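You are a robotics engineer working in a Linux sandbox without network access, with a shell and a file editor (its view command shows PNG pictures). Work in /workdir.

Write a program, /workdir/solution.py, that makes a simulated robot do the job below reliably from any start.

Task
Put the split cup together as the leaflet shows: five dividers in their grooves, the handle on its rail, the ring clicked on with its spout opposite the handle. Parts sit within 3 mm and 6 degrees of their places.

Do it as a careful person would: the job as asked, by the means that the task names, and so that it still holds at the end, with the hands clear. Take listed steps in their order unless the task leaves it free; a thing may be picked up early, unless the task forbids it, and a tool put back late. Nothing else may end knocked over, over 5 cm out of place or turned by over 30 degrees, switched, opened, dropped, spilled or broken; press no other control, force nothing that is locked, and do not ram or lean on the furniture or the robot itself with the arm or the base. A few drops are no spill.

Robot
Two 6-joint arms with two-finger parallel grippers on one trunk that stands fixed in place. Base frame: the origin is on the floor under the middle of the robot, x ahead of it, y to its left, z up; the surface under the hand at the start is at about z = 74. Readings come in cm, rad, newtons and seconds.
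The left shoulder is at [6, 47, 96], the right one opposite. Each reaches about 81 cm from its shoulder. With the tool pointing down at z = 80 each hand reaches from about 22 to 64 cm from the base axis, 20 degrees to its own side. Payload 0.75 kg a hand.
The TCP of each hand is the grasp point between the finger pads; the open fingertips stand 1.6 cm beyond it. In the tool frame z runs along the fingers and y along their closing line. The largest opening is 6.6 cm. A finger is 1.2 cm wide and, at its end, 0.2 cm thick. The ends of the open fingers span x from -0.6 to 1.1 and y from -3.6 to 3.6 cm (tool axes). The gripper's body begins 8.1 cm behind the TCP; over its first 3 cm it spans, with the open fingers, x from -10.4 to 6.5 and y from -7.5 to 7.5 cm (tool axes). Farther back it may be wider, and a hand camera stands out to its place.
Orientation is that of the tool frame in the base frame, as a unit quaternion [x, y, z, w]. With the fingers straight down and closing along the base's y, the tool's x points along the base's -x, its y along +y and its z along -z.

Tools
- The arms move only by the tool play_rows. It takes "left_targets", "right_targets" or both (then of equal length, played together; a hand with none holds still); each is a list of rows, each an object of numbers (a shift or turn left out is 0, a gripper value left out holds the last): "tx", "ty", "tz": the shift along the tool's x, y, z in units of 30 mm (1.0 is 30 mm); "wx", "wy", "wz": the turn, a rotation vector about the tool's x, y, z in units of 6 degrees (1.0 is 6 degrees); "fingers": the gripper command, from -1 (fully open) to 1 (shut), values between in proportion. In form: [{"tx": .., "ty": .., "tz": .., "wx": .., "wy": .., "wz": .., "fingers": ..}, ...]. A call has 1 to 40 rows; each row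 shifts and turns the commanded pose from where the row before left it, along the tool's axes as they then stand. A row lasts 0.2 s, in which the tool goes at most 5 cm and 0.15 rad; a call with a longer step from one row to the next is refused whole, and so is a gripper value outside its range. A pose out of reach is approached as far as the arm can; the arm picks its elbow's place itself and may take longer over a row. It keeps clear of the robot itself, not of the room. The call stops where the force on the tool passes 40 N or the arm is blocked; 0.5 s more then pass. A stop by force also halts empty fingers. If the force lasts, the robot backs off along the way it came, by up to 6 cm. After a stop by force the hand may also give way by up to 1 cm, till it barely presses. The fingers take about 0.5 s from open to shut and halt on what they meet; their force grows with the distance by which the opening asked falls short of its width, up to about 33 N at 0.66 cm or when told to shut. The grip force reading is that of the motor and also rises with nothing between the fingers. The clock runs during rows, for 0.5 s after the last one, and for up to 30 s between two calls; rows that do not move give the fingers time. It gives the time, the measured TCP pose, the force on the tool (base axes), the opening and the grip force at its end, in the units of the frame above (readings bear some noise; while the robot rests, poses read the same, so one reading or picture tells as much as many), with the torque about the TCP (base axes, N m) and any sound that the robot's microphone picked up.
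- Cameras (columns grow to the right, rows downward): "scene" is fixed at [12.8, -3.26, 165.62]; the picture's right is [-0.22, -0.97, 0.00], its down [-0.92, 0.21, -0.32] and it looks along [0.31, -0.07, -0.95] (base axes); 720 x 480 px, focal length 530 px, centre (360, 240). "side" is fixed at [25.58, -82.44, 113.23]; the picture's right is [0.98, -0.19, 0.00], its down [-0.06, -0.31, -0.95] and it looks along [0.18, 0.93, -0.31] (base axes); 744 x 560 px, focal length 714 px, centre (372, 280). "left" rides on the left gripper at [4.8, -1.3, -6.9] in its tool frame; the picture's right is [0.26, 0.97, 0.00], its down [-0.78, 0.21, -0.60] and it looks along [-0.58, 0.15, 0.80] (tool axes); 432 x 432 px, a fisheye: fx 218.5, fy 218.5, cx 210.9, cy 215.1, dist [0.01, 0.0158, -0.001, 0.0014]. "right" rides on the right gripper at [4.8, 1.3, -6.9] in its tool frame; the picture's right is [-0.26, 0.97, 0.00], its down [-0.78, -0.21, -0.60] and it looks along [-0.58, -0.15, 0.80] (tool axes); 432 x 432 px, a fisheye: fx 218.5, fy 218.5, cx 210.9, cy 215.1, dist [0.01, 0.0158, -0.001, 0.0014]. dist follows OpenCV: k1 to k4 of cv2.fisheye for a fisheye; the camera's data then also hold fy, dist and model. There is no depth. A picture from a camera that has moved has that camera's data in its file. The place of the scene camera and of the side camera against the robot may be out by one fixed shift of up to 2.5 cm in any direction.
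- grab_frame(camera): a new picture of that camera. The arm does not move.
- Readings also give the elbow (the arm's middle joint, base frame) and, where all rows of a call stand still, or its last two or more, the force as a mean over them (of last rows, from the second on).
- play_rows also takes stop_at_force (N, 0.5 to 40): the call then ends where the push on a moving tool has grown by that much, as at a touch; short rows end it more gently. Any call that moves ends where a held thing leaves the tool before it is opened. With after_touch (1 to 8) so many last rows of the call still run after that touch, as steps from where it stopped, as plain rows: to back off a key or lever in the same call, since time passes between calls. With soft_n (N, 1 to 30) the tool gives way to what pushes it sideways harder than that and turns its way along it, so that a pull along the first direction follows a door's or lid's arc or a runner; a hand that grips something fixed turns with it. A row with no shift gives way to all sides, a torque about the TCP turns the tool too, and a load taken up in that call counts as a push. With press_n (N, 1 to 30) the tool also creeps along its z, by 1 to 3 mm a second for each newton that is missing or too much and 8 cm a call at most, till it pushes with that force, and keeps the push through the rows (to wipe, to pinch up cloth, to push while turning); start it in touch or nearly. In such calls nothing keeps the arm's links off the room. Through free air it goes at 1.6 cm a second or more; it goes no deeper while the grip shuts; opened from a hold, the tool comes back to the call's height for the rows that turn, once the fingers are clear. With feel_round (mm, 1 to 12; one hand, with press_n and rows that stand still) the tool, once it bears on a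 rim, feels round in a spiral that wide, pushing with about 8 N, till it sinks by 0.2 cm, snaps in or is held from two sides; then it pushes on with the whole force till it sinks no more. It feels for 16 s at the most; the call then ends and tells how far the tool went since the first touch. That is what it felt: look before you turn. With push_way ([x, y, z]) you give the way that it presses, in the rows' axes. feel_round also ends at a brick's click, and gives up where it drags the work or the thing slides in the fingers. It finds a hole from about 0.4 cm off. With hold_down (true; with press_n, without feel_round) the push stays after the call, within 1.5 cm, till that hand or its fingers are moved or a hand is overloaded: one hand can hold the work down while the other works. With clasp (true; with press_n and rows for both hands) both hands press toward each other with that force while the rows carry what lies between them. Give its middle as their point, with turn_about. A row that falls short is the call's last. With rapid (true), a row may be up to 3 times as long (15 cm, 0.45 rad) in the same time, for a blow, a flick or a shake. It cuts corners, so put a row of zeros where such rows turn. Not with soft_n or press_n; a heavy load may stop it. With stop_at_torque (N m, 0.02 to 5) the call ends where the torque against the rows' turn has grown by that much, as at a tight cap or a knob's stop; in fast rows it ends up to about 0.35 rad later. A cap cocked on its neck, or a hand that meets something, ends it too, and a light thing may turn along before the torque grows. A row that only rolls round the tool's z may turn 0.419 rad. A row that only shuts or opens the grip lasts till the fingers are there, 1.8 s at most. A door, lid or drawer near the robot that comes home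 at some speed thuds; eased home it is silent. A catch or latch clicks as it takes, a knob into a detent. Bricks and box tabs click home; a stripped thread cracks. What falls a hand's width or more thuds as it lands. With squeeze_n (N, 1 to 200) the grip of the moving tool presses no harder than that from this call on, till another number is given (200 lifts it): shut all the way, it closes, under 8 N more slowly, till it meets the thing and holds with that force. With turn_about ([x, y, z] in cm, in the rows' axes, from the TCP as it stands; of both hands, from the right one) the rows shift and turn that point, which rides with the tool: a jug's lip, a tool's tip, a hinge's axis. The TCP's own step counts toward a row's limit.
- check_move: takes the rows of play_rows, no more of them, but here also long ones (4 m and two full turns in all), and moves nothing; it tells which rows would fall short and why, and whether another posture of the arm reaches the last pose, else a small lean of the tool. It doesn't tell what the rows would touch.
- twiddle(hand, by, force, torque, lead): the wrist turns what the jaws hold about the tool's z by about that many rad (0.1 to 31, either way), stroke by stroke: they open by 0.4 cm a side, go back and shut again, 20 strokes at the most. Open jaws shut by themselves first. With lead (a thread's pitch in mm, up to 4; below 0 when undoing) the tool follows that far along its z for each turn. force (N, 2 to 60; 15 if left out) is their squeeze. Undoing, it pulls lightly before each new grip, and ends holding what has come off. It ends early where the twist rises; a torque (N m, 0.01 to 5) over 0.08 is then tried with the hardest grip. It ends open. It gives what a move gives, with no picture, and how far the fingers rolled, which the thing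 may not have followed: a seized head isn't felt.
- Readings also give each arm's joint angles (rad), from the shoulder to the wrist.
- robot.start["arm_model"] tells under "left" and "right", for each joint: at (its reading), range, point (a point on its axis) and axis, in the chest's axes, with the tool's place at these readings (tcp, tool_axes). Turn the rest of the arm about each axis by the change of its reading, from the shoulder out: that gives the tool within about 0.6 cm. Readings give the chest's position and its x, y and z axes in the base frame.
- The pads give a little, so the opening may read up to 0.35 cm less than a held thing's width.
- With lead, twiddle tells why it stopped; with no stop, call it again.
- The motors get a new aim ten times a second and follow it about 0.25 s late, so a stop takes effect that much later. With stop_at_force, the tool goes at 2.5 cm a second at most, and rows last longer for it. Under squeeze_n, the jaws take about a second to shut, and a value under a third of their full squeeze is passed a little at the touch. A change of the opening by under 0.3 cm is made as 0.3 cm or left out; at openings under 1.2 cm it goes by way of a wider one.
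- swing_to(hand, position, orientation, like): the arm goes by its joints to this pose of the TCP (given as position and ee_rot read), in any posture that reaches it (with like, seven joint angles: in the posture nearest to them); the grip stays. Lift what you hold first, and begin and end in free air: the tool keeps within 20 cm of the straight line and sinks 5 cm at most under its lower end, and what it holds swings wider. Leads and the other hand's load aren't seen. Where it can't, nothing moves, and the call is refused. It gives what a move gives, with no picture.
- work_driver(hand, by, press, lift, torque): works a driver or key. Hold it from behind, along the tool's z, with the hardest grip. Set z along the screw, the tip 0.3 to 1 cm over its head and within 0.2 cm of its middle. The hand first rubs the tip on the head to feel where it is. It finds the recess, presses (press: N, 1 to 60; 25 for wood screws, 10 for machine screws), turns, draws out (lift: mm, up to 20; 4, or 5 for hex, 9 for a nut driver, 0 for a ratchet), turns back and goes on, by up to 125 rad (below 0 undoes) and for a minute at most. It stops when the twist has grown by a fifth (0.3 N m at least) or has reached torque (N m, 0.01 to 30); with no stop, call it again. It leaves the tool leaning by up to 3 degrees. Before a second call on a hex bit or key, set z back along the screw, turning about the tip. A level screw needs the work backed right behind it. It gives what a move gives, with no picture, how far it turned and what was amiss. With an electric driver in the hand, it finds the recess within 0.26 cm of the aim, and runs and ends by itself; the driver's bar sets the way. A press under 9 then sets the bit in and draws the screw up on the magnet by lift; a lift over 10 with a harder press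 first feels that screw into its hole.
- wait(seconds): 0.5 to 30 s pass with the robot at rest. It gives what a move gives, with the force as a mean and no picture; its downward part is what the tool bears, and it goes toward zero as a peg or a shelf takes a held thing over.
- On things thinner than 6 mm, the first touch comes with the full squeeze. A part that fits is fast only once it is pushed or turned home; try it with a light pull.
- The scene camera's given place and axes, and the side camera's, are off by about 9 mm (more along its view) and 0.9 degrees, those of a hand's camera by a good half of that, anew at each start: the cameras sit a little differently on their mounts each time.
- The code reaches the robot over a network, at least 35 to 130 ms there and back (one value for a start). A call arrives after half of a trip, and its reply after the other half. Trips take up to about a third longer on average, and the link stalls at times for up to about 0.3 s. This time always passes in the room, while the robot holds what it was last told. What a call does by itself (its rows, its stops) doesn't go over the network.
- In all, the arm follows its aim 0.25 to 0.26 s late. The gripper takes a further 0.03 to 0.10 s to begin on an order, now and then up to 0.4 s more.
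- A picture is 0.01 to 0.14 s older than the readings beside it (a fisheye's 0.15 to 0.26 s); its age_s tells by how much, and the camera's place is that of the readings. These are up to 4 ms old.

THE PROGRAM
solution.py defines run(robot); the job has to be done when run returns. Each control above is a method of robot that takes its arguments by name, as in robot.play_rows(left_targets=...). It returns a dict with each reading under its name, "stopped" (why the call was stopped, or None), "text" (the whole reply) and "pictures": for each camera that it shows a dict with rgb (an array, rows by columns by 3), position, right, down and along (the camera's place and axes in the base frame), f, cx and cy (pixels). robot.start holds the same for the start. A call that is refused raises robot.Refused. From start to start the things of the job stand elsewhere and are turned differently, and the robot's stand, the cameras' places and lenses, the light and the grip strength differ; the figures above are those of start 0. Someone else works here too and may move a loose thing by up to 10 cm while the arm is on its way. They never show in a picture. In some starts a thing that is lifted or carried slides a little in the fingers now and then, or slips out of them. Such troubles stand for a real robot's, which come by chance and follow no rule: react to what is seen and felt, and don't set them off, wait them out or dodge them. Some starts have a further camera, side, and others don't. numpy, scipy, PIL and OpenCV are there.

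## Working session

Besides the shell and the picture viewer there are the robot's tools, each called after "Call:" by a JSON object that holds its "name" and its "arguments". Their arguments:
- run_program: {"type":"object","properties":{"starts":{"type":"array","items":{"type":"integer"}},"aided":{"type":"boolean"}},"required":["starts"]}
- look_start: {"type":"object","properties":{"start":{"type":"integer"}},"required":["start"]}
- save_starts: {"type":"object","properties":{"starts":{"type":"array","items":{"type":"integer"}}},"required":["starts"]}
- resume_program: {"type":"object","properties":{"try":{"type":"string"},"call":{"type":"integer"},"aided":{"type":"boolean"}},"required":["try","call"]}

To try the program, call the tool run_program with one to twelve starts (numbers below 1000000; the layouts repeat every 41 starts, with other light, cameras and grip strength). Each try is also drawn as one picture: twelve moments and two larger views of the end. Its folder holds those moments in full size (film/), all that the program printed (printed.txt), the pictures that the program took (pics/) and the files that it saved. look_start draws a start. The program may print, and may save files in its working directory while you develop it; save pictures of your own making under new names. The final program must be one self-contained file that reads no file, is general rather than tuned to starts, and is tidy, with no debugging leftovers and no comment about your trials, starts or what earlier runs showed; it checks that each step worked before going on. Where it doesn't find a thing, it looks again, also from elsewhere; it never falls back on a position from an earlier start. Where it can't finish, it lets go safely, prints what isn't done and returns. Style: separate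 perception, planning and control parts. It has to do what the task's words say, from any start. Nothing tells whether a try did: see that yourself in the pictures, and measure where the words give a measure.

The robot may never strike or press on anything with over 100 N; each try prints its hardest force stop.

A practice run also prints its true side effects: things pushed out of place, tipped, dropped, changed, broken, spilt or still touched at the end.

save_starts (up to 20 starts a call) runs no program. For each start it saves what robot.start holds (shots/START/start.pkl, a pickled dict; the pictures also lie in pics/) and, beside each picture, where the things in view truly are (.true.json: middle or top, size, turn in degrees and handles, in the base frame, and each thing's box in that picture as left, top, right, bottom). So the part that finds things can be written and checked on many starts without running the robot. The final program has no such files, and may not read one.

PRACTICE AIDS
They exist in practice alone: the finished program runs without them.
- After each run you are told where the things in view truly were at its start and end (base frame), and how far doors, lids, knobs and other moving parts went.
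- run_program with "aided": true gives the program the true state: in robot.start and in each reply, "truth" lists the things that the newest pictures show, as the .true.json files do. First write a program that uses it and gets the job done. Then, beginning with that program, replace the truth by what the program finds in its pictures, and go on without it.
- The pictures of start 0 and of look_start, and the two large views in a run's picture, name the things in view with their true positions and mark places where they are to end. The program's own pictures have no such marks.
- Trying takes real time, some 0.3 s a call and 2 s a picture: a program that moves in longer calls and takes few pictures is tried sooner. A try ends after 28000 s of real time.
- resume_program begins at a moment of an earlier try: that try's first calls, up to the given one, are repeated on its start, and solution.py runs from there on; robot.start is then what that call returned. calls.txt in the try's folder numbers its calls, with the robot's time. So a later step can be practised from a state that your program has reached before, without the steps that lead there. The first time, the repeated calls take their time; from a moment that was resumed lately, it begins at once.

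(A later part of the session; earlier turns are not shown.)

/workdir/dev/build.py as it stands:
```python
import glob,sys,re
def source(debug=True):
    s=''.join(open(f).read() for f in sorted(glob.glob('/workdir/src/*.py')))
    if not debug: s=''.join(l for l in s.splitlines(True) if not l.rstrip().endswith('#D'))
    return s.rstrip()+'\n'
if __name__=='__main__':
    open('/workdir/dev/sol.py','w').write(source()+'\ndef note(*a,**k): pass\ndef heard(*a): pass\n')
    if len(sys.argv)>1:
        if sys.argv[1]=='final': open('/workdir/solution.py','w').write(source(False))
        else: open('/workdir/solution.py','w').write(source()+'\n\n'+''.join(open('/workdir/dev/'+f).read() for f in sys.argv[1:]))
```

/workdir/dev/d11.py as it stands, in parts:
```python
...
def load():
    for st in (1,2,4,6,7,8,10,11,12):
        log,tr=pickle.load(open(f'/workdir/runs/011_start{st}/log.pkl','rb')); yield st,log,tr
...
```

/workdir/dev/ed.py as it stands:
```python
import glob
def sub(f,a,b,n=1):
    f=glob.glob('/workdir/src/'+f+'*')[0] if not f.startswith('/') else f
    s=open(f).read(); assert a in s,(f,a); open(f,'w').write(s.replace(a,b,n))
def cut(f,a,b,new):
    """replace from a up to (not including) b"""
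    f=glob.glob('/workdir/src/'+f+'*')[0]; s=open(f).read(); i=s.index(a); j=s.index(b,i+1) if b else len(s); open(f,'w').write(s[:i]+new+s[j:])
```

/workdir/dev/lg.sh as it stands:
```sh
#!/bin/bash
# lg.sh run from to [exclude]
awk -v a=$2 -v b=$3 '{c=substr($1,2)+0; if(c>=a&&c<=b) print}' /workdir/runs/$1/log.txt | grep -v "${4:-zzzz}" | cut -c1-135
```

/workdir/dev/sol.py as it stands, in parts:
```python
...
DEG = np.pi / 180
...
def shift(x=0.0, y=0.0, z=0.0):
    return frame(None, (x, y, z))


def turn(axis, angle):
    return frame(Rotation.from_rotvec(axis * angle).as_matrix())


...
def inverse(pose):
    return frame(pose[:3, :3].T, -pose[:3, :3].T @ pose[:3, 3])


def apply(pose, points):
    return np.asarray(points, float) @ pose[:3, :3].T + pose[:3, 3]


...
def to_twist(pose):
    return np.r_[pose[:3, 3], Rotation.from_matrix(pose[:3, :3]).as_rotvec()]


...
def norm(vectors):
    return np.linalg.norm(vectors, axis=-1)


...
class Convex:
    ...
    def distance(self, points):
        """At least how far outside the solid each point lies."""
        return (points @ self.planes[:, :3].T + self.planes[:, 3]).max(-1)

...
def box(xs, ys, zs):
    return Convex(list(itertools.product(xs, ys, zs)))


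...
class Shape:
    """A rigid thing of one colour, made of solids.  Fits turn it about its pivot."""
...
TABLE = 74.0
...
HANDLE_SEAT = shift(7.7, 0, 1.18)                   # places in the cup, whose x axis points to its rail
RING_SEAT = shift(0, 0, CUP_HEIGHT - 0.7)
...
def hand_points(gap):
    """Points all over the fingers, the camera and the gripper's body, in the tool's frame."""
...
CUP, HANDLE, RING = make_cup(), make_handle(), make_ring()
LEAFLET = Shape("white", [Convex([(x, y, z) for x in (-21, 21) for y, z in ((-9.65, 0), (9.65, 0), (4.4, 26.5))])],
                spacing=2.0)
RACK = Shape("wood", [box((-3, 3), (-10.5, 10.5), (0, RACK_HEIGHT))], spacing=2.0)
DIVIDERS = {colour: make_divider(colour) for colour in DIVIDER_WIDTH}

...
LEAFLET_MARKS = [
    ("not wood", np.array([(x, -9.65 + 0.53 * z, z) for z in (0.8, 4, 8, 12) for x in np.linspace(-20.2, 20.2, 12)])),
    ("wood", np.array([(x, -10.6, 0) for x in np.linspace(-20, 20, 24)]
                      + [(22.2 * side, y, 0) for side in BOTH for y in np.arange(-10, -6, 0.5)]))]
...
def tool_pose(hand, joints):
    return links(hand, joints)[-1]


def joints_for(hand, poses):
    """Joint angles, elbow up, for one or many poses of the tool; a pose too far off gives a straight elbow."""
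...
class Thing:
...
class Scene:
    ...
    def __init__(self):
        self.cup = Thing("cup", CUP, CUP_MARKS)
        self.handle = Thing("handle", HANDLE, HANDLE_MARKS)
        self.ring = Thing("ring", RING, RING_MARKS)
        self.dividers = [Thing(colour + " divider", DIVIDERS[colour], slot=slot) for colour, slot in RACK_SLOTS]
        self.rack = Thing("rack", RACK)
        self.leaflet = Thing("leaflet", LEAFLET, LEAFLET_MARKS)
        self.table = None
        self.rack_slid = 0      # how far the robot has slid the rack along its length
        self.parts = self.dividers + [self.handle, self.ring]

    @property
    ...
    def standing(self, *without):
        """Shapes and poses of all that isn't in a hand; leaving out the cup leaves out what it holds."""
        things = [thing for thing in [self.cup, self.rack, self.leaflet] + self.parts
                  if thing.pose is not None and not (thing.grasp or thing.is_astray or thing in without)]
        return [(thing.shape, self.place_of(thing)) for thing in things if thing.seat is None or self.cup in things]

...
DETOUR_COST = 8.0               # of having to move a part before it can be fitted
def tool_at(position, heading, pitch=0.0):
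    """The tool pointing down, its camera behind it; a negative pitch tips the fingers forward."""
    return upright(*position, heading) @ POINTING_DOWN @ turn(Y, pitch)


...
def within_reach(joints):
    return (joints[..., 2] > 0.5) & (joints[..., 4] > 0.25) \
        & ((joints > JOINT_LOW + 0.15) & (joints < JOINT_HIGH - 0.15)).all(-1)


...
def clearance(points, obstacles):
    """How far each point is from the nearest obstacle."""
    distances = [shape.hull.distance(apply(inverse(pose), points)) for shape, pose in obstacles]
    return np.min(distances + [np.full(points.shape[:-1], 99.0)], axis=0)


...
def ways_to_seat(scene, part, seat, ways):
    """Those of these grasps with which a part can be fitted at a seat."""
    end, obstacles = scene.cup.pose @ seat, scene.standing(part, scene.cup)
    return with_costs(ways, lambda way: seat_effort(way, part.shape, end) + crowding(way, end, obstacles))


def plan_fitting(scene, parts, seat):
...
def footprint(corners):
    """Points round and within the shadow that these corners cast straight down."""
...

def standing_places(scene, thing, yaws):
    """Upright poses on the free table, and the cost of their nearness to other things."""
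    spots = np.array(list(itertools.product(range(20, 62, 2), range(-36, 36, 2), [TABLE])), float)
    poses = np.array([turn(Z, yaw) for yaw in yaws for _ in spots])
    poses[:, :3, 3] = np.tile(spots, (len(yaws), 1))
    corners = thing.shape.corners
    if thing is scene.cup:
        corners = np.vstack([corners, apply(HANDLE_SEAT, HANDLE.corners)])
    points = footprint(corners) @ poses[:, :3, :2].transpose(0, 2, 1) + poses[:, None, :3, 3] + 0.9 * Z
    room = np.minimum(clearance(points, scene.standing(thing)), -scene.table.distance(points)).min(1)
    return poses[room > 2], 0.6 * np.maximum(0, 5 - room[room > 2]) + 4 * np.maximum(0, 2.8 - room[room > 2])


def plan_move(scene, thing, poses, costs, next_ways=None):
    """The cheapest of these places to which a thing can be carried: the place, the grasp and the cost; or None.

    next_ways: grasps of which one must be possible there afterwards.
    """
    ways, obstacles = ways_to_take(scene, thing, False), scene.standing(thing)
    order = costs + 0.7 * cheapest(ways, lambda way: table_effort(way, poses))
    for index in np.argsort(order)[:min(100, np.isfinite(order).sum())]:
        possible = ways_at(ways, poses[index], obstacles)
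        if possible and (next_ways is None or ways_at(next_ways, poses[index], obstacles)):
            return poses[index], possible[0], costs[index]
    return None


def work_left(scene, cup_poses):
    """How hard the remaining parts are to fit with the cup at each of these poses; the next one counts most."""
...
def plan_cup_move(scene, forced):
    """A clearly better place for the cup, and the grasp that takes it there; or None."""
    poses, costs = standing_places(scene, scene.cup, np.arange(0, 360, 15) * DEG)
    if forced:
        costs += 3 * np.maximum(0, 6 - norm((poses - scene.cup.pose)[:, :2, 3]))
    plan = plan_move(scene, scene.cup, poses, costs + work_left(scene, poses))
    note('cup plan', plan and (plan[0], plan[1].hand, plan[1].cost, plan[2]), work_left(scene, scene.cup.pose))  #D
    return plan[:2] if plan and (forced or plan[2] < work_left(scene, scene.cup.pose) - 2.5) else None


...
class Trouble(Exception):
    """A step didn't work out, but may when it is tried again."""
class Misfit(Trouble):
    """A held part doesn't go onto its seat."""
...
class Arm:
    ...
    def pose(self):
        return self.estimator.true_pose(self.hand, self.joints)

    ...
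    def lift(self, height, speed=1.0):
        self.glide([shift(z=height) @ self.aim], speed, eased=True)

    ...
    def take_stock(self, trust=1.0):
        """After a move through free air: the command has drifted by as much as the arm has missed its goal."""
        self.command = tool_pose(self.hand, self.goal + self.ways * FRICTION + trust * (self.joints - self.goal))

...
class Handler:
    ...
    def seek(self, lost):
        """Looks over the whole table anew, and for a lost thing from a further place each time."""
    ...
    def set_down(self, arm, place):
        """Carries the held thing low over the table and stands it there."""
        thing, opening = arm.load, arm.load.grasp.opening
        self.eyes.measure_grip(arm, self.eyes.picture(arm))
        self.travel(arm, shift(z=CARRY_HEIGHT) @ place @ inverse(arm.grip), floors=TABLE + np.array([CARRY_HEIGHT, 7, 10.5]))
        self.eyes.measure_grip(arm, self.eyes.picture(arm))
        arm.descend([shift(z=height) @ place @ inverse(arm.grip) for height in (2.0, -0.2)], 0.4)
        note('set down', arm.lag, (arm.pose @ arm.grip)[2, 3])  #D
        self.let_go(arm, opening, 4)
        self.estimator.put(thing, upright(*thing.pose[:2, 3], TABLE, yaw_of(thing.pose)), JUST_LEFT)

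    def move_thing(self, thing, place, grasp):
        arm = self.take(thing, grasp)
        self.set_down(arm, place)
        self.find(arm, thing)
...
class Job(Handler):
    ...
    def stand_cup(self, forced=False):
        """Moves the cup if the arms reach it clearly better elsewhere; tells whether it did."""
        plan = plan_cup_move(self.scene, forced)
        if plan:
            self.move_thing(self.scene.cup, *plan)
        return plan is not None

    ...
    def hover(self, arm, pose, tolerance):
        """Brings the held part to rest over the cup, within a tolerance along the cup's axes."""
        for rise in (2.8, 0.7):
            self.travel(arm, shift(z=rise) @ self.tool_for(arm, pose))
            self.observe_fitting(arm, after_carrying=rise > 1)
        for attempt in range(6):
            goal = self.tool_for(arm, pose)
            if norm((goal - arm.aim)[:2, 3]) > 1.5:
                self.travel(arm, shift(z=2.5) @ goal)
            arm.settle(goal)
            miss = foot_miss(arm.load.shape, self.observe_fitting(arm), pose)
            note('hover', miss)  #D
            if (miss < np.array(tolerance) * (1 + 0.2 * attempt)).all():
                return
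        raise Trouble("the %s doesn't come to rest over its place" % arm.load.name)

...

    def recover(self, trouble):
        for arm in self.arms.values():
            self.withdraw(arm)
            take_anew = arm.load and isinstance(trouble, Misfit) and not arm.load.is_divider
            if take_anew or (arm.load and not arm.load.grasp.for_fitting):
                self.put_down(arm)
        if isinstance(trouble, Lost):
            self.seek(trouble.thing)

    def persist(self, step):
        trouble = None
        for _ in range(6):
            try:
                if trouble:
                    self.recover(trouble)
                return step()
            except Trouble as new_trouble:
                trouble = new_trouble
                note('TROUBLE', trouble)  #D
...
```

```bash
cd /workdir/dev; grep -l "held back 8" ../runs/02[1-7]*/log.txt; ./lg.sh 027_start314159 505 700 "TRUTH.*divider\|locate\|hover" | tail -60; echo; ./lg.sh 027_start1003 20 90 "TRUTH.*divider"
```

```text
../runs/027_start314159/log.txt
c556 grip ring [sup 0.94 n 208] (-1.71 0.01 2.36 yaw 90.3 lean 129.2) #200
c559    TRUTH spout ring (21.6, 4.6, 86.1, -94.0, 10, 83.8, 88.4)
c559 grip ring [sup 0.95 n 213] (-1.71 0.01 2.35 yaw 90.3 lean 129.2) #202
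c565    TRUTH spout ring (22.0, 4.8, 86.0, -94.0, 9, 83.7, 88.3)
c565 grip ring [sup 0.93 n 207] (-1.71 0.01 2.36 yaw 90.3 lean 129.3) #204
c571    TRUTH spout ring (22.4, 4.7, 86.0, -95.0, 9, 83.7, 88.3)
c571 grip ring [sup 0.96 n 214] (-1.71 0.01 2.35 yaw 90.3 lean 129.3) #206
c577    TRUTH spout ring (22.3, 4.7, 86.0, -95.0, 9, 83.7, 88.2)
c577 grip ring [sup 0.95 n 211] (-1.71 0.01 2.35 yaw 90.3 lean 129.3) #208
c583    TRUTH spout ring (22.4, 4.8, 86.0, -94.0, 9, 83.7, 88.2)
c583 grip ring [sup 0.95 n 212] (-1.71 0.01 2.36 yaw 90.3 lean 129.3) #210
c589    TRUTH spout ring (22.3, 4.6, 85.9, -95.0, 9, 83.7, 88.1)
c589 grip ring [sup 0.96 n 213] (-1.71 0.01 2.36 yaw 90.3 lean 129.3) #212
c592    TRUTH spout ring (22.3, 4.7, 85.9, -95.0, 9, 83.7, 88.1)
c592 grip ring [sup 0.95 n 212] (-1.71 0.01 2.36 yaw 90.3 lean 129.3) #214
c592 led 2.05 <-0.08 -0.07 2.08 | -0.3 0.4 -0.4> [0.12, 0.43, 2.09]
c596    TRUTH spout ring (21.5, 4.9, 88.4, -94.0, 9, 86.2, 90.7)
c596 grip ring [sup 0.94 n 212] (-1.71 0.01 2.36 yaw 90.3 lean 129.2) #216
c599    TRUTH spout ring (21.6, 4.6, 86.1, -94.0, 10, 83.7, 88.4)
c599 grip ring [sup 0.94 n 210] (-1.71 0.01 2.36 yaw 90.3 lean 129.3) #218
c605    TRUTH spout ring (22.1, 4.9, 86.0, -94.0, 9, 83.7, 88.3)
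c605 grip ring [sup 0.95 n 216] (-1.71 0.01 2.36 yaw 90.3 lean 129.3) #220
c611 grip ring [sup 0.96 n 214] (-1.71 0.01 2.35 yaw 90.3 lean 129.3) #222
c617    TRUTH spout ring (22.4, 4.7, 86.0, -95.0, 9, 83.7, 88.2)
c617 grip ring [sup 0.95 n 211] (-1.71 0.01 2.36 yaw 90.3 lean 129.3) #224
c623 grip ring [sup 0.96 n 214] (-1.71 0.00 2.36 yaw 90.3 lean 129.5) #226
c629    TRUTH spout ring (22.2, 4.8, 85.9, -95.0, 9, 83.7, 88.2)
c629 grip ring [sup 0.96 n 215] (-1.71 0.01 2.37 yaw 90.3 lean 129.4) #228
c635    TRUTH spout ring (22.3, 4.6, 85.9, -95.0, 9, 83.7, 88.2)
c635 grip ring [sup 0.96 n 215] (-1.71 0.01 2.35 yaw 90.3 lean 129.4) #230
c638    TRUTH spout ring (22.3, 4.7, 85.9, -95.0, 9, 83.7, 88.2)
c638 grip ring [sup 0.97 n 217] (-1.71 0.01 2.36 yaw 90.3 lean 129.4) #232
c638 led 2.07 <-0.05 -0.03 2.09 | -0.1 0.8 -0.0> [0.06, 0.37, 2.14]
c642    TRUTH spout ring (21.5, 4.9, 88.7, -94.0, 9, 86.5, 91.0)
c642 grip ring [sup 0.93 n 208] (-1.71 0.01 2.36 yaw 90.3 lean 129.4) #234
c645    TRUTH spout ring (21.5, 4.6, 86.0, -95.0, 9, 83.6, 88.3)
c645 grip ring [sup 0.94 n 209] (-1.71 0.00 2.36 yaw 90.3 lean 129.4) #236
c651    TRUTH spout ring (22.5, 4.6, 85.9, -96.0, 9, 83.7, 88.2)
c651 grip ring [sup 0.96 n 214] (-1.71 0.00 2.36 yaw 90.3 lean 129.4) #238
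c657 grip ring [sup 0.96 n 215] (-1.72 0.00 2.36 yaw 90.3 lean 129.5) #240
c663    TRUTH spout ring (22.5, 4.7, 85.9, -95.0, 9, 83.7, 88.2)
c663 grip ring [sup 0.97 n 215] (-1.72 -0.00 2.36 yaw 90.3 lean 129.5) #242
c669    TRUTH spout ring (22.3, 4.8, 86.0, -95.0, 9, 83.7, 88.2)
c669 grip ring [sup 0.98 n 215] (-1.72 -0.00 2.36 yaw 90.3 lean 129.6) #244
c675 grip ring [sup 0.96 n 211] (-1.72 0.00 2.36 yaw 90.3 lean 129.5) #246
c678 grip ring [sup 0.96 n 211] (-1.72 0.00 2.36 yaw 90.3 lean 129.5) #248
c678 led 2.01 <-0.14 -0.09 2.06 | -0.1 0.6 -0.4> [0.18, 0.44, 2.08]
c679 TROUBLE the ring doesn't go in
c681    TRUTH spout ring (22.2, 4.8, 88.6, -96.0, 9, 86.4, 90.9)
c683    TRUTH spout ring (22.2, 4.8, 88.7, -96.0, 9, 86.4, 91.0)
c685    TRUTH spout ring (22.2, 4.8, 88.7, -95.0, 9, 86.4, 91.0)
c685 grip ring [sup 0.98 n 213] (-1.72 0.00 2.36 yaw 90.3 lean 129.4) #250
c687    TRUTH spout ring (22.2, 4.8, 88.8, -95.0, 9, 86.5, 91.0)
c687 grip ring [sup 0.95 n 210] (-1.72 -0.00 2.37 yaw 90.3 lean 129.4) #251
c690    TRUTH spout ring (33.7, -10.7, 83.2, -95.0, 0, 81.8, 84.6)
c690 grip ring [sup 0.97 n 208] (-1.94 -0.01 2.55 yaw 90.3 lean 129.5) #252
c691 held back 8.26
c692 held back 8.26
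c693 set down 8.24 82.03
c698    TRUTH spout ring (33.7, -10.7, 75.3, -95.0, 0, 74.0, 76.7)

c23 locate cup [sup 0.82 n 206] #4
c23 examine right -0.27 1.36 0.01
c26 locate cup [sup 0.86 n 220] #5
c26 examine right -51.77 1.36 0.28
c30 locate cup [sup 0.95 n 234] #6
c30 examine right -25.39 2.78 1.65
c33 locate cup [sup 0.90 n 236] #7
c33 examine right -1.11 5.93 4.54
c33 cup plan (30.00 -2.00 74.00 yaw -45.0 lean 0.0) right 0.48 3.58 7.83
c37 locate cup [sup 0.74 n 139] #8
c37 approach cup right 6 0.16
c41 locate cup [sup 0.69 n 112] #9
c41 approach cup right 2.60 0.05
c43 shut cup 0.26 0.03 <0.05 0.03 0.14 | 0.2 0.1 -0.2>
c46    TRUTH split cup (45.0, -7.2, 81.4, -66.0, 1, 77.0, 85.8)
c46 grip cup [sup 0.49 n 67] (0.40 -5.03 8.45 yaw 0.0 lean 179.8) #10
c47 REPLY stopped in row 9 (right hand): the held thing left the tool; the commanded pose is now the measured one {} 0.00
c47 TROUBLE the cup slipped out of the fingers
c49    TRUTH split cup (33.0, -3.8, 78.2, -64.0, 0, 74.0, 82.5)
c49 spot cup [sup 1.00 n 209] (33.37 -0.90 74.06 yaw -64.4 lean 0.1)
c49 rack 0.48 0.47 (37.50 16.50 74.00 yaw -126.0 lean 0.0)
c49 spot ring [sup 0.98 n 218] (48.67 -25.27 73.95 yaw -12.1 lean 0.0)
c49 spot handle [sup 0.91 n 52] (28.12 -25.82 73.98 yaw -109.5 lean 0.0)
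c50 spot cup [sup 1.00 n 209] (33.38 -0.91 74.06 yaw -65.4 lean 0.1)
c53 rack 0.82 0.82 (37.75 15.75 74.00 yaw -129.0 lean 0.0)
c53 locate blue divider [sup 0.91 n 84] #11
c58 locate cup [sup 0.91 n 227] #12
c58 examine right 0.17 4.99 3.32
c58 cup plan (30.00 -2.00 74.00 yaw -45.0 lean 0.0) left 0.26 3.63 3.76
c61 locate cup [sup 0.91 n 237] #13
c61 examine right -1.42 4.63 2.39
c66 rack 0.85 0.85 (38.00 15.50 74.00 yaw -129.0 lean 0.0)
c66 locate blue divider [sup 0.78 n 80] #14
c66 approach blue divider left 6.50 0.77
c70 locate blue divider [sup 0.82 n 89] #15
c70 approach blue divider left 2.60 0.12
c72 shut blue divider 0.13 -0.08 <-0.08 -0.02 -0.06 | 0.1 -0.0 -0.1>
c77 grip blue divider [sup 0.91 n 80] (2.46 0.02 6.25 yaw -180.0 lean 158.3) #16
c77 locate cup [sup 0.91 n 174] #17
c80 grip blue divider [sup 0.83 n 74] (2.45 0.04 6.25 yaw -180.0 lean 158.4) #18
c80 locate cup [sup 0.90 n 176] #19
c83 grip blue divider [sup 0.85 n 76] (2.45 0.04 6.25 yaw -180.0 lean 158.4) #20
c83 locate cup [sup 0.84 n 164] #21
c83 hover [0.03, 0.04, 0.06]
c86    TRUTH split cup (33.0, -3.8, 78.2, -65.0, 0, 74.0, 82.5)
c86 grip blue divider [sup 0.90 n 77] (2.45 0.05 6.26 yaw -180.0 lean 158.4) #22
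c86 locate cup [sup 0.80 n 162] #23
c86 led -0.03 <-0.17 -0.06 -0.08 | -0.1 0.6 0.1> [0.19, 0.07, 0.11]
c89    TRUTH split cup (32.8, -4.1, 78.2, -65.0, 0, 74.0, 82.5)
c89 grip blue divider [sup 0.80 n 59] (2.47 0.05 6.25 yaw -180.0 lean 158.3) #24
c89 locate cup [sup 0.80 n 162] #25
c89 entered 0.07 <-0.14 -0.07 0.05 | -0.0 0.1 0.0> [0.13, 0.07, 0.07]
c90 down -0.03
```

```bash
cd /workdir/dev; cat > h_probe.py <<'E'
def note(*a,**k): pass
def heard(*a): pass
def run(robot):
    hand='right'
    j=np.delete(robot.start[hand+"_joint angles"],2); start=tool_pose(hand,j)
    STAND=box((-30,17.2),(-65,65),(60,83.3))
    shown=0
    for heading,pitch,y in ((0,0,-5),(90,0,-5),(-90,0,-5),(180,0,-5),(0,-30,-5),(0,-50,-10),(0,0,-25),(0,-25,-28)):
      for z in (77,82.4,86):
        out=[]
        for x in np.arange(40,12,-1.):
            goal=tool_at((x,y,z),heading*DEG,pitch*DEG)
            if not within_reach(joints_for(hand,goal)): out.append('unreach %g'%x); break
            rows=[];p=start
            for q in (shift(z=20)@goal,goal):
                tw=to_twist(inverse(p)@q)/np.repeat([3.0,6*DEG],3); p=q
                rows.append(dict(zip(("tx","ty","tz","wx","wy","wz"),tw.tolist())))
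            room=STAND.distance(apply(goal,hand_points(6.6))).min()
            if room>6: continue
            try: t=robot.check_move(right_targets=rows)['text']
            except robot.Refused as e: t='REF '+str(e)
            if shown<1: print(t[:400]); shown+=1
            if 'short' in t and 'no row' not in t.lower() or 'REF' in t:
                out.append('x %g room %.1f %s'%(x,room,t[:150])); break
        print(heading,pitch,y,z,out)
E
python3 build.py h_probe.py
```

```text
(no output)
```

Call:
{"name": "run_program", "arguments": {"starts": [17], "aided": true}}

```text
start 17: the program ran to its end; ended at 17 s after 312 calls; force stops 0; side effects: none; picture: runs/028_start17/film.png
truly, at the start (base frame, cm): split cup middle [26.8, 3.9, 78.2], turned -89.0 degrees; blue divider middle [39.5, 30.1, 78.5], turned -60.0 degrees; yellow divider middle [47.0, 34.4, 78.5], turned -60.0 degrees; yellow divider middle [32.3, 26.1, 78.5], turned -60.0 degrees; red divider middle [35.8, 28.0, 78.5], turned -60.0 degrees; red divider middle [43.1, 32.2, 78.5], turned -60.0 degrees; cup handle middle [40.0, 9.6, 76.9], turned 120.0 degrees; spout ring middle [45.4, -13.4, 75.3], turned 79.0 degrees; divider rack middle [39.6, 30.2, 75.1], turned -60.0 degrees; split cup leaflet middle [67.7, 12.9, 87.3], turned -84.0 degrees
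truly, at the end (base frame, cm): split cup middle [26.8, 3.9, 78.2], turned -89.0 degrees; blue divider middle [39.5, 30.1, 78.5], turned -60.0 degrees; yellow divider middle [47.0, 34.4, 78.5], turned -60.0 degrees; yellow divider middle [32.3, 26.1, 78.5], turned -60.0 degrees; red divider middle [35.8, 28.0, 78.5], turned -60.0 degrees; red divider middle [43.1, 32.2, 78.5], turned -60.0 degrees; cup handle middle [40.0, 9.6, 76.9], turned 120.0 degrees; spout ring middle [45.4, -13.4, 75.3], turned 79.0 degrees; divider rack middle [39.6, 30.2, 75.1], turned -60.0 degrees; split cup leaflet middle [67.7, 12.9, 87.3], turned -84.0 degrees
 fr"]
90 0 -5 82.4 ["x 21 room -0.1 right hand would fall short: row 2 (row 2: the arm would meet the robot's body; short by 1.6 cm and 0.0 rad; no clear posture reaches the last pose fr"]
90 0 -5 86 []
-90 0 -5 77 ["x 23 room -0.6 right hand would fall short: row 2 (row 2: the arm would meet the robot's body; short by 2.4 cm and 0.0 rad; no clear posture reaches the last pose fr"]
-90 0 -5 82.4 ["x 21 room -0.1 right hand would fall short: row 2 (row 2: the arm would meet the robot's body; short by 1.5 cm and 0.0 rad; no clear posture reaches the last pose fr"]
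-90 0 -5 86 ['unreach 16']
180 0 -5 77 ["x 20 room 0.1 right hand would fall short: row 2 (row 2: the arm would meet the robot's body; short by 0.6 cm and 0.0 rad; no clear posture reaches the last pose fr"]
180 0 -5 82.4 ["x 18 room 0.3 right hand would fall short: row 2 (row 2: the arm would meet the robot's body; short by 0.5 cm and 0.0 rad; no clear posture reaches the last pose fr"]
180 0 -5 86 []
0 -30 -5 77 ["x 27 room -0.5 right hand would fall short: row 2 (row 2: the arm would meet the robot's body; short by 1.8 cm and 0.0 rad; no clear posture reaches the last pose fr"]
0 -30 -5 82.4 ["x 19 room 0.1 right hand would fall short: row 2 (row 2: the arm would meet the robot's body; short by 0.3 cm and 0.0 rad; no clear posture reaches the last pose fr"]
0 -30 -5 86 []
0 -50 -10 77 ["x 28 room -2.6 right hand would fall short: row 2 (row 2: the arm would meet the robot's body; short by 5.4 cm and 0.0 rad; another posture of the arm reaches the la"]
0 -50 -10 82.4 ["x 20 room -2.3 right hand would fall short: row 2 (row 2: the arm would meet the robot's body; short by 0.5 cm and 0.0 rad; no clear posture reaches the last pose fr"]
0 -50 -10 86 []
0 0 -25 77 ["x 20 room -0.7 right hand would fall short: row 2 (row 2: the arm would meet the robot's body; short by 2.1 cm and 0.0 rad; no clear posture reaches the last pose fr"]
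0 0 -25 82.4 ["x 18 room -0.4 right hand would fall short: row 2 (row 2: the arm would meet the robot's body; short by 2.6 cm and 0.0 rad; no clear posture reaches the last pose fr"]
0 0 -25 86 []
0 -25 -28 77 ["x 26 room -0.9 right hand would fall short: row 2 (row 2: the arm would meet the robot's body; short by 2.0 cm and 0.0 rad; no clear posture reaches the last pose fr"]
0 -25 -28 82.4 ["x 19 room 0.3 right hand would fall short: row 2 (row 2: the arm would meet the robot's body; short by 0.9 cm and 0.0 rad; no clear posture reaches the last pose fr"]
0 -25 -28 86 []
```

```bash
cd /workdir/dev; cat > e.py <<'E'
from ed import *
sub('10','''DIVIDERS = {colour''','''STAND = Shape("black", [box((-20, 17.8), (-65, 65), (0, 10))], spacing=20)     # the slab on which the arms stand, with a margin
DIVIDERS = {colour''')
sub('35','''        self.leaflet = Thing("leaflet", LEAFLET, LEAFLET_MARKS)
        self.table = None
''','''        self.leaflet = Thing("leaflet", LEAFLET, LEAFLET_MARKS)
        self.stand = Thing("stand", STAND, pose=shift(z=TABLE))
        self.table = None
        self.blocked = []       # shapes and poses at which things couldn't be set down
''')
sub('35','''[self.cup, self.rack, self.leaflet] + self.parts''','''[self.cup, self.rack, self.leaflet, self.stand] + self.parts''')
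sub('40','''    end, obstacles = scene.cup.pose @ seat, scene.standing(part, scene.cup)
''','''    end, obstacles = scene.cup.pose @ seat, scene.standing(part, scene.cup)
    if clearance(apply(end, part.shape.corners), obstacles).min() < 0.3:
        return []
''')
cut('40','def standing_places','def plan_move','''def room_at(scene, thing, poses):
    """The free table round a thing at each of these poses; the cup counts with its handle and ring."""
    corners = thing.shape.corners
    if thing is scene.cup:
        corners = np.vstack([apply(HANDLE_SEAT, HANDLE.corners), apply(RING_SEAT, RING.corners)])
    points = footprint(corners) @ poses[:, :3, :2].transpose(0, 2, 1) + poses[:, None, :3, 3] + 0.9 * Z
    return np.minimum(clearance(points, scene.standing(thing) + scene.blocked), -scene.table.distance(points)).min(1)


def standing_places(scene, thing, yaws):
    """Upright poses on the free table, and the cost of their nearness to other things."""
    spots = np.array(list(itertools.product(range(22, 62, 2), range(-36, 36, 2), [TABLE])), float)
    poses = np.array([turn(Z, yaw) for yaw in yaws for _ in spots])
    poses[:, :3, 3] = np.tile(spots, (len(yaws), 1))
    room = room_at(scene, thing, poses)
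    return poses[room > 2], 0.6 * np.maximum(0, 5 - room[room > 2]) + 4 * np.maximum(0, 2.8 - room[room > 2])


''')
sub('40','''    note('cup plan', plan and (plan[0], plan[1].hand, plan[1].cost, plan[2]), work_left(scene, scene.cup.pose))  #D
    return plan[:2] if plan and (forced or plan[2] < work_left(scene, scene.cup.pose) - 2.5) else None
''','''    staying = work_left(scene, scene.cup.pose) + DETOUR_COST * (room_at(scene, scene.cup, scene.cup.pose[None])[0] < 0.3)
    note('cup plan', plan and (plan[0], plan[1].hand, plan[1].cost, plan[2]), staying)  #D
    return plan[:2] if plan and (forced or plan[2] < staying - 2.5) else None
''')
sub('60','''        note('set down', arm.lag, (arm.pose @ arm.grip)[2, 3])  #D
''','''        note('set down', arm.lag, (arm.pose @ arm.grip)[2, 3])  #D
        if arm.lag > 1.6:
            self.scene.blocked.append((thing.shape, place))
            arm.lift(arm.lag + 2)
            arm.take_stock()
            raise Trouble("something is in the way of the " + thing.name)
''')
sub('60','''raise Trouble("the %s doesn't come to rest over its place"''','''raise Misfit("the %s doesn't come to rest over its place"''')
sub('60','''    def recover(self, trouble):
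''','''    def recover(self, trouble, again):
''')
sub('60','''            self.seek(trouble.thing)

    def persist(self, step):
        trouble = None
        for _ in range(6):
            try:
                if trouble:
                    self.recover(trouble)
''','''            self.seek(trouble.thing)
        elif isinstance(trouble, Misfit) and again:
            self.stand_cup(forced=True)

    def persist(self, step):
        trouble = None
        for attempt in range(6):
            try:
                if trouble:
                    self.recover(trouble, again=attempt > 1)
''')
E
python3 e.py; python3 build.py h_log.py; cat fake.py
```

```text
"""kinematic dry run of the task logic on all layouts"""
import sys,json,pickle,time,glob,collections
import numpy as np, sol
from sol import *
def layout(s):
    st=pickle.load(open(f'/workdir/shots/{s}/start.pkl','rb')); T={}
    for f in glob.glob(f'/workdir/shots/{s}/pics/*.true.json'):
        d=json.load(open(f)); d=d if isinstance(d,list) else d['things']
        for t in d: T[t['name']]=t
    P=lambda n,dx=0:upright(*T[n]['centre'][:2],TABLE,T[n]['yaw']*DEG)@shift(dx)
    return st,dict(cup=P('split cup',-.65),ring=P('spout ring',.95),handle=P('cup handle'),rack=P('divider rack'),leaflet=P('split cup leaflet') if 'split cup leaflet' in T else None)
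def dry(s,seed=0,verbose=False):
    st,W=layout(s); rng=np.random.default_rng(seed*100+s); log=[]
    if seed:
        for _ in range(50):
            k=rng.choice(['cup','cup','ring','handle','rack']); a=rng.uniform(0,7); p=shift(*rng.uniform(4,10)*np.array([np.cos(a),np.sin(a)]))@W[k]
            S=dict(cup=CUP,ring=RING,handle=HANDLE,rack=RACK,leaflet=LEAFLET)
            pts=apply(p,np.vstack([S[k].corners,S[k].points]))*[1,1,0]+[0,0,74.9]
            if clearance(pts,[(S[o],W[o]) for o in W if o!=k and W[o] is not None]).min()>1.5 and pts[:,0].min()>W0(st)+1: W[k]=p; log.append('moved '+k); break
    class R:
        start=st
        def grab_frame(s,camera): return st
    def note(*a,**k):
        if verbose: print(*[x if not isinstance(x,np.ndarray) else x.round(1).tolist() if x.ndim<2 else x[:3,3].round(1).tolist()+[round(yaw_of(x)/DEG)] for y in a for x in (y if isinstance(y,tuple) else [y])])
        if a[0]=='TROUBLE': log.append(str(a[1]))
    sol.note=note; sol.print=lambda *a:None
    job=Job(R()); sc=job.scene; est=job.estimator; e=job.eyes
    def play(arm,rows,**o):
        arm.joints=arm.goal
        if 'fingers' in rows[0]: arm.gap=max(arm.opening,job.width)
        arm.sounds+='snap'
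    Arm._play=play; Arm.rest=lambda a:None; job.width=0
    take0=job.grip
    def take(t,g):
        job.width=g.width; a=take0(t,g); log.append(t.name[0]+g.hand[0].upper()+('' if g.for_fitting else '*')+'%.1f'%g.cost); job.width=0; return a
    job.grip=take
    pr=e.place_rack
    def place_rack(p): log.append('S%.0f'%(inverse(W['rack'])@p)[1,3]); W['rack']=p; pr(p)
    e.place_rack=place_rack
    sd0=job.set_down
    def sd(arm,place):
        t=arm.load; sd0(arm,place); W[t.name]=place@upright(*rng.normal(0,.4,2),0,rng.normal(0,.03))
    job.set_down=sd
    e.calibrate=lambda a:True; e.picture=lambda a:None
    def furn(p): sc.table=table_outline(p); sc.leaflet.pose=W['leaflet']
    e.spot_furniture=furn; off=rng.normal(0,1.2,2)
    def setp(t,p):
        if t is sc.rack:
            t.pose=p
            for d in sc.dividers:
                if d.slot is not None: d.pose=slot_pose(p,d.slot)
        else: t.pose=p
    def spot(p,t): setp(t,shift(*off)@W[t.name]); return True
    def locate(a,p,t,search=True):
        t.seen_close=True; t=sc.rack if t.is_divider else t; setp(t,W[t.name]); return True
    def grip(a,p): a.load.pose=a.pose@a.grip; a.load.grasp=replace(a.load.grasp,cost=0.); return True
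    e.is_seated=lambda *a:True; e.spot=spot; e.locate=locate; e.measure_grip=grip
    e.cup_votes=lambda a,p:5*np.exp(-(wrap(CUP_YAWS-yaw_of(W['cup']))/.05)**2)
    try: job.assemble(); ok=True
    except Trouble as t: ok=False
    return ok,log,W
def W0(st): return 18
if __name__=='__main__':
    starts=eval(sys.argv[1]); seeds=eval(sys.argv[2]); v=len(sys.argv)>3 and sys.argv[3]=='v'; bad=0
    for seed in seeds:
        for s in starts:
            t=time.time(); ok,log,W=dry(s,seed,v); bad+=not ok
            if not ok or len(sys.argv)>3 or any(len(l)>12 for l in log): print(s,seed,ok,' '.join(l for i,l in enumerate(log) if i==0 or l!=log[i-1])[:330],W['cup'][:2,3].round().tolist(),round(yaw_of(W['cup'])/DEG),'%.0fs'%(time.time()-t),flush=True)
    print('bad',bad)
```

```bash
cd /workdir/dev; sed -i 's/except Trouble as t: ok=False/except DeadEnd as t: ok=False; log.append("DEAD "+str(t))/; s/^def W0(st): return 18/def W0(st): return 16.7/' fake.py; export OMP_NUM_THREADS=1 OPENBLAS_NUM_THREADS=1; (timeout 560 python3 fake.py 'range(40)' '[0]' a > f0.txt 2>&1 &  timeout 560 python3 fake.py 'range(40)' '[1]' a > f1.txt 2>&1; wait); cut -c1-230 f0.txt; grep -c True f1.txt; grep -v True f1.txt; grep "the " f1.txt
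```

```text
0 0 True bR0.5 yR0.5 yR0.9 rR0.5 rR0.6 hR0.6 rR0.7 [35.0, -11.0] -19 4s
1 0 True cR*0.5 bL0.3 yL0.3 rL0.4 hR0.6 rR0.4 [34.0, -2.0] -58 7s
2 0 True cL*1.7 bL1.2 yL1.4 yL1.5 rL1.6 hR2.6 rR0.1 [31.0, -10.0] -72 6s
3 0 True cL*0.5 bL0.8 yL0.8 yL1.7 rL0.8 rL0.9 hL*0.5 hL0.7 rR0.5 [28.0, 4.0] -106 8s
4 0 True cL*0.2 bL0.9 yL0.8 yL1.9 rL0.8 rL0.9 hL1.4 rR1.1 [33.0, 4.0] -63 5s
5 0 True bL1.0 yL0.9 yL1.1 rL1.0 hR*1.8 hL1.1 rR0.4 [31.0, 0.0] -120 10s
6 0 True cR*0.3 bL0.3 yL0.4 yL0.3 rL0.7 rL0.4 hR0.8 rR0.1 [33.0, -5.0] 137 7s
7 0 True cR*0.8 bL0.6 yL0.5 yL0.7 rL0.6 rL0.7 hR1.0 rR0.3 [30.0, -4.0] 119 5s
8 0 True bL0.7 yL1.0 yL0.7 rL2.0 rL0.6 hR1.6 rR1.1 [36.0, -1.0] -170 5s
9 0 True cR*0.1 bR0.8 yR0.9 cR*0.5 yL1.3 rL0.6 rR1.9 hR3.6 rR0.1 [32.0, -8.0] -30 8s
10 0 True cR*0.8 bL0.7 yR0.6 yL0.7 rR0.6 rR1.0 hR0.5 rR0.2 [32.0, -6.0] 105 6s
11 0 True cL*1.4 bL0.8 yL1.0 yL1.2 rL1.5 rL0.8 cL*0.4 hR2.8 cR*0.5 rR0.5 [41.0, -10.0] -87 5s
12 0 True cL*0.5 bL0.6 yL0.5 yL1.8 rL1.5 rL0.7 hR2.6 rR0.2 [28.0, -4.0] 108 3s
13 0 True cL*1.0 bL0.8 yL0.7 yL1.0 rL0.7 rL1.7 hL2.9 rR0.6 [26.0, 4.0] -103 4s
14 0 True cR*0.4 bL0.5 yL0.5 yL0.7 rL0.5 rL1.8 hL2.3 rR0.3 [31.0, -7.0] 89 6s
15 0 True cR*0.3 bL0.7 yL0.6 yL2.5 rL0.6 rL0.9 hR1.0 rR2.3 [34.0, -2.0] -44 6s
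16 0 True cL*0.1 bL0.8 yL0.7 yL0.8 rL0.7 rL0.8 hR1.4 rR1.3 [33.0, 4.0] 168 5s
17 0 True bL0.7 yL0.6 yL0.7 rL0.6 rL1.8 hL2.6 rR0.7 [27.0, 5.0] -89 5s
18 0 True bR0.5 yR0.3 yR1.3 rR0.3 rR1.0 hR0.9 rR0.1 [41.0, -17.0] 84 5s
19 0 True cR*0.4 bL0.7 yL0.6 yL0.8 rL0.7 rL1.1 hR1.7 rR0.2 [30.0, -2.0] -59 4s
20 0 True cR*0.8 bL0.7 yL0.6 yL1.2 rL0.8 rR1.1 hR1.4 rR1.2 [38.0, -2.0] -44 5s
21 0 True cR*1.0 bL0.4 yL0.4 yL0.5 rR0.5 rL0.8 hR0.4 rR0.4 [30.0, -7.0] 105 3s
22 0 True bL0.5 yL0.4 yL0.8 rL0.4 rL1.1 hR0.5 rR0.7 [31.0, -4.0] 81 4s
23 0 True cL*0.1 bL0.8 yL0.7 yL0.9 rL0.7 rL0.8 hR0.7 rR1.5 [31.0, 5.0] -44 5s
24 0 True cR*0.5 bL1.3 S-3 bL0.7 yL0.8 yL0.9 rL0.7 rL0.8 hR*2.1 hR0.3 rR0.1 [30.0, -4.0] 119 7s
25 0 True bL1.0 yL1.0 yL2.0 rL1.8 rL1.0 hR1.5 rR1.9 [42.0, 1.0] -86 5s
26 0 True cR*0.2 bL0.9 yL0.8 yL1.1 rL1.1 rL1.4 hR0.9 rR0.0 [35.0, -8.0] -58 6s
27 0 True cR*0.5 bL0.3 yL0.3 rL0.4 hR0.6 rR0.3 [34.0, -3.0] -59 6s
28 0 True bR0.4 yR0.4 yL0.9 rR0.2 rL0.9 hR2.9 rR0.6 [28.0, -9.0] -110 6s
29 0 True bR0.8 yR0.5 yR2.3 rR0.6 rR1.2 hL*1.7 hR0.9 rR2.0 [39.0, -12.0] -59 10s
30 0 True cR*0.2 rL1.2 S-6 bL0.6 yL0.7 yL1.1 rL1.2 S4 rL0.6 rL1.0 hR3.1 rR0.4 [30.0, 2.0] 105 6s
31 0 True cL*0.1 bL0.7 yL0.6 yL1.7 rL0.7 rL0.8 hR0.7 rR1.5 [30.0, 6.0] -59 5s
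32 0 True bL0.7 yL0.7 yL0.8 rL0.7 rL0.8 hR*2.4 hL2.1 rR1.0 [33.0, 2.0] 88 9s
33 0 True cR*0.5 bL0.5 yL0.4 yR2.5 rL0.5 rL0.9 hR2.2 rR0.6 [32.0, -4.0] -33 8s
34 0 True cR*0.6 bL0.3 yL0.3 rL0.3 rL0.4 hR1.6 rR0.3 [33.0, -3.0] -59 7s
35 0 True cR*1.0 bL1.1 yL1.1 yR1.2 rR1.1 rL1.1 hR1.8 rR0.0 [32.0, -10.0] 122 6s
36 0 True rL1.1 S-2 bL1.0 yL1.4 yL1.1 rL1.9 rL0.9 hR1.2 rR0.3 [32.0, -7.0] -99 6s
37 0 True cL*0.4 bL0.6 yL0.5 yL0.7 rL0.5 rL1.1 hL*2.7 hL0.8 rR0.4 [30.0, 1.0] -43 8s
38 0 True cR*0.9 bR2.4 yR0.8 cR*0.3 cR*0.6 yL2.2 rR1.6 cR*1.0 rL2.1 hL*2.5 hL1.8 rR0.9 [42.0, -8.0] 149 13s
39 0 True cR*0.4 bL0.5 yL0.5 yL0.6 rL0.5 rL1.3 hR*5.0 hR0.5 rR0.3 [34.0, -4.0] -32 8s
bad 0
39
38 1 False moved handle cR*0.6 bR3.4 yR0.8 cR*0.6 yL2.2 rR1.6 cR*0.7 cR*0.3 rL2.2 the handle can't be brought to the cup DEAD the handle can't be brought to the cup [40.0, -10.0] -77 22s
bad 1
38 1 False moved handle cR*0.6 bR3.4 yR0.8 cR*0.6 yL2.2 rR1.6 cR*0.7 cR*0.3 rL2.2 the handle can't be brought to the cup DEAD the handle can't be brought to the cup [40.0, -10.0] -77 22s
```

```bash
cd /workdir/dev; export OMP_NUM_THREADS=1 OPENBLAS_NUM_THREADS=1; sed -i "s/log.append('moved '+k)/log.append('moved %s(%.0f,%.0f)'%(k[0:2],p[0,3],p[1,3]))/; s/len(l)>12/len(l)>18/" fake.py; (timeout 570 python3 fake.py 'range(40)' '[2]' a > f0.txt 2>&1 &  (timeout 500 python3 fake.py 'range(40)' '[3]' a;  python3 fake.py '[38]' '[1]' a) > f1.txt 2>&1; wait); cat f0.txt f1.txt | grep "the \|bad\|(2[0-6],\|(1[0-9]," | cut -c1-260
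```

```text
9 2 True moved ha(24,-36) cR*0.1 bR0.7 yR0.9 cR*0.5 yL1.3 rL0.8 rR1.9 hR3.4 rR0.1 [32.0, -8.0] -33 9s
25 2 True moved ha(24,2) bL1.0 yL1.0 yL2.0 rL1.8 rL1.0 hR1.4 rR1.9 [42.0, 1.0] -86 3s
38 2 False moved ha(69,11) cR*0.6 bR3.5 yR1.1 cR*0.6 yL2.3 rR1.6 cR*0.7 cR*0.3 rL2.3 the handle can't be brought to the cup DEAD the handle can't be brought to the cup [40.0, -10.0] -75 26s
bad 1
12 3 True moved cu(26,-4) cL*0.3 bL0.6 yL0.4 yL1.9 rL1.3 rL0.7 hR2.5 rR0.2 [28.0, -4.0] 107 6s
22 3 True moved cu(26,-5) cR*0.3 bL0.4 yL0.3 yL0.5 rL0.4 rL0.5 hR0.4 rR0.9 [33.0, -2.0] 121 4s
34 3 False moved ha(21,-26) bL0.7 yL0.8 rL1.0 rL0.7 the handle can't be brought to the cup DEAD the handle can't be brought to the cup [38.0, 4.0] -157 14s
36 3 True moved cu(26,1) cL*0.1 rL1.1 S-2 bL0.6 yL0.7 yL0.8 rL0.6 hR0.7 rR0.4 [32.0, 0.0] -59 3s
bad 1
38 1 False moved ha(65,9) cR*0.6 bR3.4 yR0.8 cR*0.6 yL2.2 rR1.6 cR*0.7 cR*0.3 rL2.2 the handle can't be brought to the cup DEAD the handle can't be brought to the cup [40.0, -10.0] -77 32s
bad 1
```

```bash
cd /workdir/dev; cat > moved.py <<'E'
import pickle,glob,numpy as np,re,sys
for d in sorted(glob.glob('../runs/0[12]*')):
    try: L=open(d+'/log.txt').read().splitlines()
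    except: continue
    try: st=pickle.load(open(d+'/rec.pkl','rb'))[0]
    except: continue
    last={t['name']:np.array(t['centre']) for t in st.get('truth',[])}; held=set()
    for l in L:
        m=re.search(r'shut (cup|ring|handle)',l)
        if m: held.add(m[1])
        m=re.search(r'TRUTH (split cup|spout ring|cup handle|divider rack) \(([-\d.]+), ([-\d.]+), ([-\d.]+)',l)
        if m:
            p=np.array([float(m[i]) for i in (2,3,4)]); k=m[1].split()[-1]
            if m[1] in last and k not in held and np.linalg.norm(p-last[m[1]])>3.5 and k!='rack': print(d[8:],l.split()[0],k,last[m[1]][:2],'->',p[:2],(p-last[m[1]])[:2].round(1))
            last[m[1]]=p
E
python3 moved.py
```

```text
018_start10 c12 cup [30.9 -9.9] -> [ 27.3 -13.7] [-3.6 -3.8]
021_start0 c228 ring [ 42.1 -28.7] -> [ 49.8 -34.6] [ 7.7 -5.9]
021_start10 c272 ring [ 39.1 -26.9] -> [ 45.9 -29.4] [ 6.8 -2.5]
021_start9 c31 cup [42.2 -9.1] -> [ 33.5 -12.9] [-8.7 -3.8]
022_start15 c31 cup [45.7 -7.6] -> [ 48.8 -15.3] [ 3.1 -7.7]
022_start22 c27 cup [31.6 -3.7] -> [34.1  1.9] [2.5 5.6]
022_start26 c27 cup [ 46.5 -18. ] -> [ 39.8 -11.5] [-6.7  6.5]
023_start14 c22 cup [42.6 -2.7] -> [37.3 -7.9] [-5.3 -5.2]
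024_start7 c27 cup [47.7 -5.2] -> [ 43.8 -12. ] [-3.9 -6.8]
025_start10 c27 cup [30.9 -9.9] -> [ 33.5 -15.6] [ 2.6 -5.7]
025_start11 c26 cup [52.7  5.8] -> [46.2 11.1] [-6.5  5.3]
027_start200017 c278 ring [ 47.  -27.5] -> [ 45.5 -32.5] [-1.5 -5. ]
027_start314159 c22 cup [26.8  3.9] -> [29.  -5.3] [ 2.2 -9.2]
027_start39 c308 ring [ 47.4 -29.3] -> [ 38.5 -26.7] [-8.9  2.6]
027_start555555 c419 ring [ 31.1 -21.7] -> [ 29.6 -28.5] [-1.5 -6.8]
```

```bash
cd /workdir/dev; export OMP_NUM_THREADS=1 OPENBLAS_NUM_THREADS=1; sed -i "s/k=rng.choice(\['cup','cup','ring','handle','rack'\]); a=rng.uniform(0,7); p=shift(\*rng.uniform(4,10)/k=rng.choice(['cup','cup','ring','handle','rack'] if seed<100 else ['ring'] if seed%2 else ['cup']); a=rng.uniform(0,7); p=shift(*rng.uniform(4 if seed<100 else 9,10)/" fake.py; (timeout 570 python3 fake.py 'range(40)' '[100,102]' a > f0.txt 2>&1 &  timeout 570 python3 fake.py 'range(40)' '[101,103]' a > f1.txt 2>&1; wait); wc -l f0.txt f1.txt; cat f0.txt f1.txt | grep "the \|bad\|(2[0-6],\|(1[0-9],\|(6" | cut -c1-260
```

```text
   81 f0.txt
   81 f1.txt
  162 total
0 100 True moved cu(26,-16) cR*0.3 bR0.3 yR0.2 yR0.6 rR0.2 rR0.3 hR0.3 rR0.4 [34.0, -12.0] 75 5s
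12 100 True moved cu(26,-0) cL*0.3 bL0.6 yL0.4 yL2.0 rL1.3 rL0.8 hR2.2 rR0.2 [28.0, -5.0] 106 6s
17 100 True moved cu(23,-4) cR*0.6 bL0.6 yL0.5 yL0.7 rL0.5 rL0.7 hL3.2 rR0.5 [32.0, -0.0] 137 6s
23 100 True moved cu(24,-6) cL*0.1 bL0.8 yL0.7 yL0.9 rL0.7 rL0.8 hR0.8 rR1.7 [32.0, 6.0] -43 5s
35 100 True moved cu(60,-4) cR*3.1 bL1.1 yL1.1 yR1.1 rR1.1 rL1.3 hR1.7 rR0.0 [32.0, -10.0] 118 4s
5 102 True moved cu(24,5) cL*0.2 bL0.8 yL0.7 yL0.9 rL0.7 rL0.9 hR*3.4 hR0.7 rR0.1 [32.0, -2.0] -42 8s
11 102 True moved cu(61,1) cL*3.5 bL0.9 yL1.2 yL1.3 rL1.7 rL0.9 hR3.1 cR*0.6 rR0.5 [42.0, -10.0] -89 4s
30 102 True moved cu(62,-11) cR*2.6 rL1.2 S-6 bL0.6 yL0.7 yL1.1 rL1.2 S4 rL0.6 rL1.0 hR3.1 rR0.4 [30.0, 2.0] 105 3s
bad 0
1 101 True moved ri(62,-25) cR*0.5 bL0.3 yL0.3 yL0.4 rL0.5 hR0.6 rR*1.0 rR0.3 [35.0, -3.0] -59 10s
13 101 True moved ri(25,-7) bL0.8 yL0.7 yL1.0 rL0.8 rL1.3 hL2.2 rL4.0 [45.0, 7.0] 85 6s
16 101 True moved ri(26,-15) cL*1.3 bL0.7 yL0.6 yL0.8 rL0.7 rL0.8 hR1.6 rR2.0 [41.0, 4.0] -78 6s
27 101 True moved ri(62,-28) cR*0.5 bL0.3 yL0.3 rL0.4 hR0.6 rR*1.0 rR0.3 [34.0, -2.0] -61 8s
29 101 True moved ri(24,-40) bR0.8 yR0.5 yR2.3 rR0.6 rR1.2 hL*1.7 hR0.9 rR2.7 [39.0, -12.0] -59 10s
11 103 True moved ri(65,-17) cL*1.4 bL0.9 yL1.2 yL1.3 rL1.6 rL0.8 cR*1.3 hR0.5 cR*0.5 rR*5.6 rR0.2 [44.0, -16.0] -32 8s
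23 103 True moved ri(25,-23) cL*0.1 bL0.8 yL0.7 yL0.8 rL0.7 rL0.8 hR0.8 rR3.1 [32.0, 5.0] -45 4s
27 103 True moved ri(60,-32) cR*0.5 bL0.3 yL0.3 rL0.4 hR0.6 rR0.4 [33.0, -3.0] -60 3s
37 103 True moved ri(26,-11) cL*0.5 bL0.6 yL0.6 rL0.8 rL0.6 hR*3.7 hR1.3 rR1.9 [38.0, 0.0] 148 5s
38 103 True moved ri(62,-14) cR*0.9 bR2.4 yR0.7 cL*2.4 yL0.4 rL0.3 rL0.4 cL*2.4 hL*3.8 hR1.1 rR*3.2 rR0.7 [44.0, -6.0] 163 10s
bad 0
```

```bash
cd /workdir/dev; python3 build.py h_log.py
```

```text
(no output)
```

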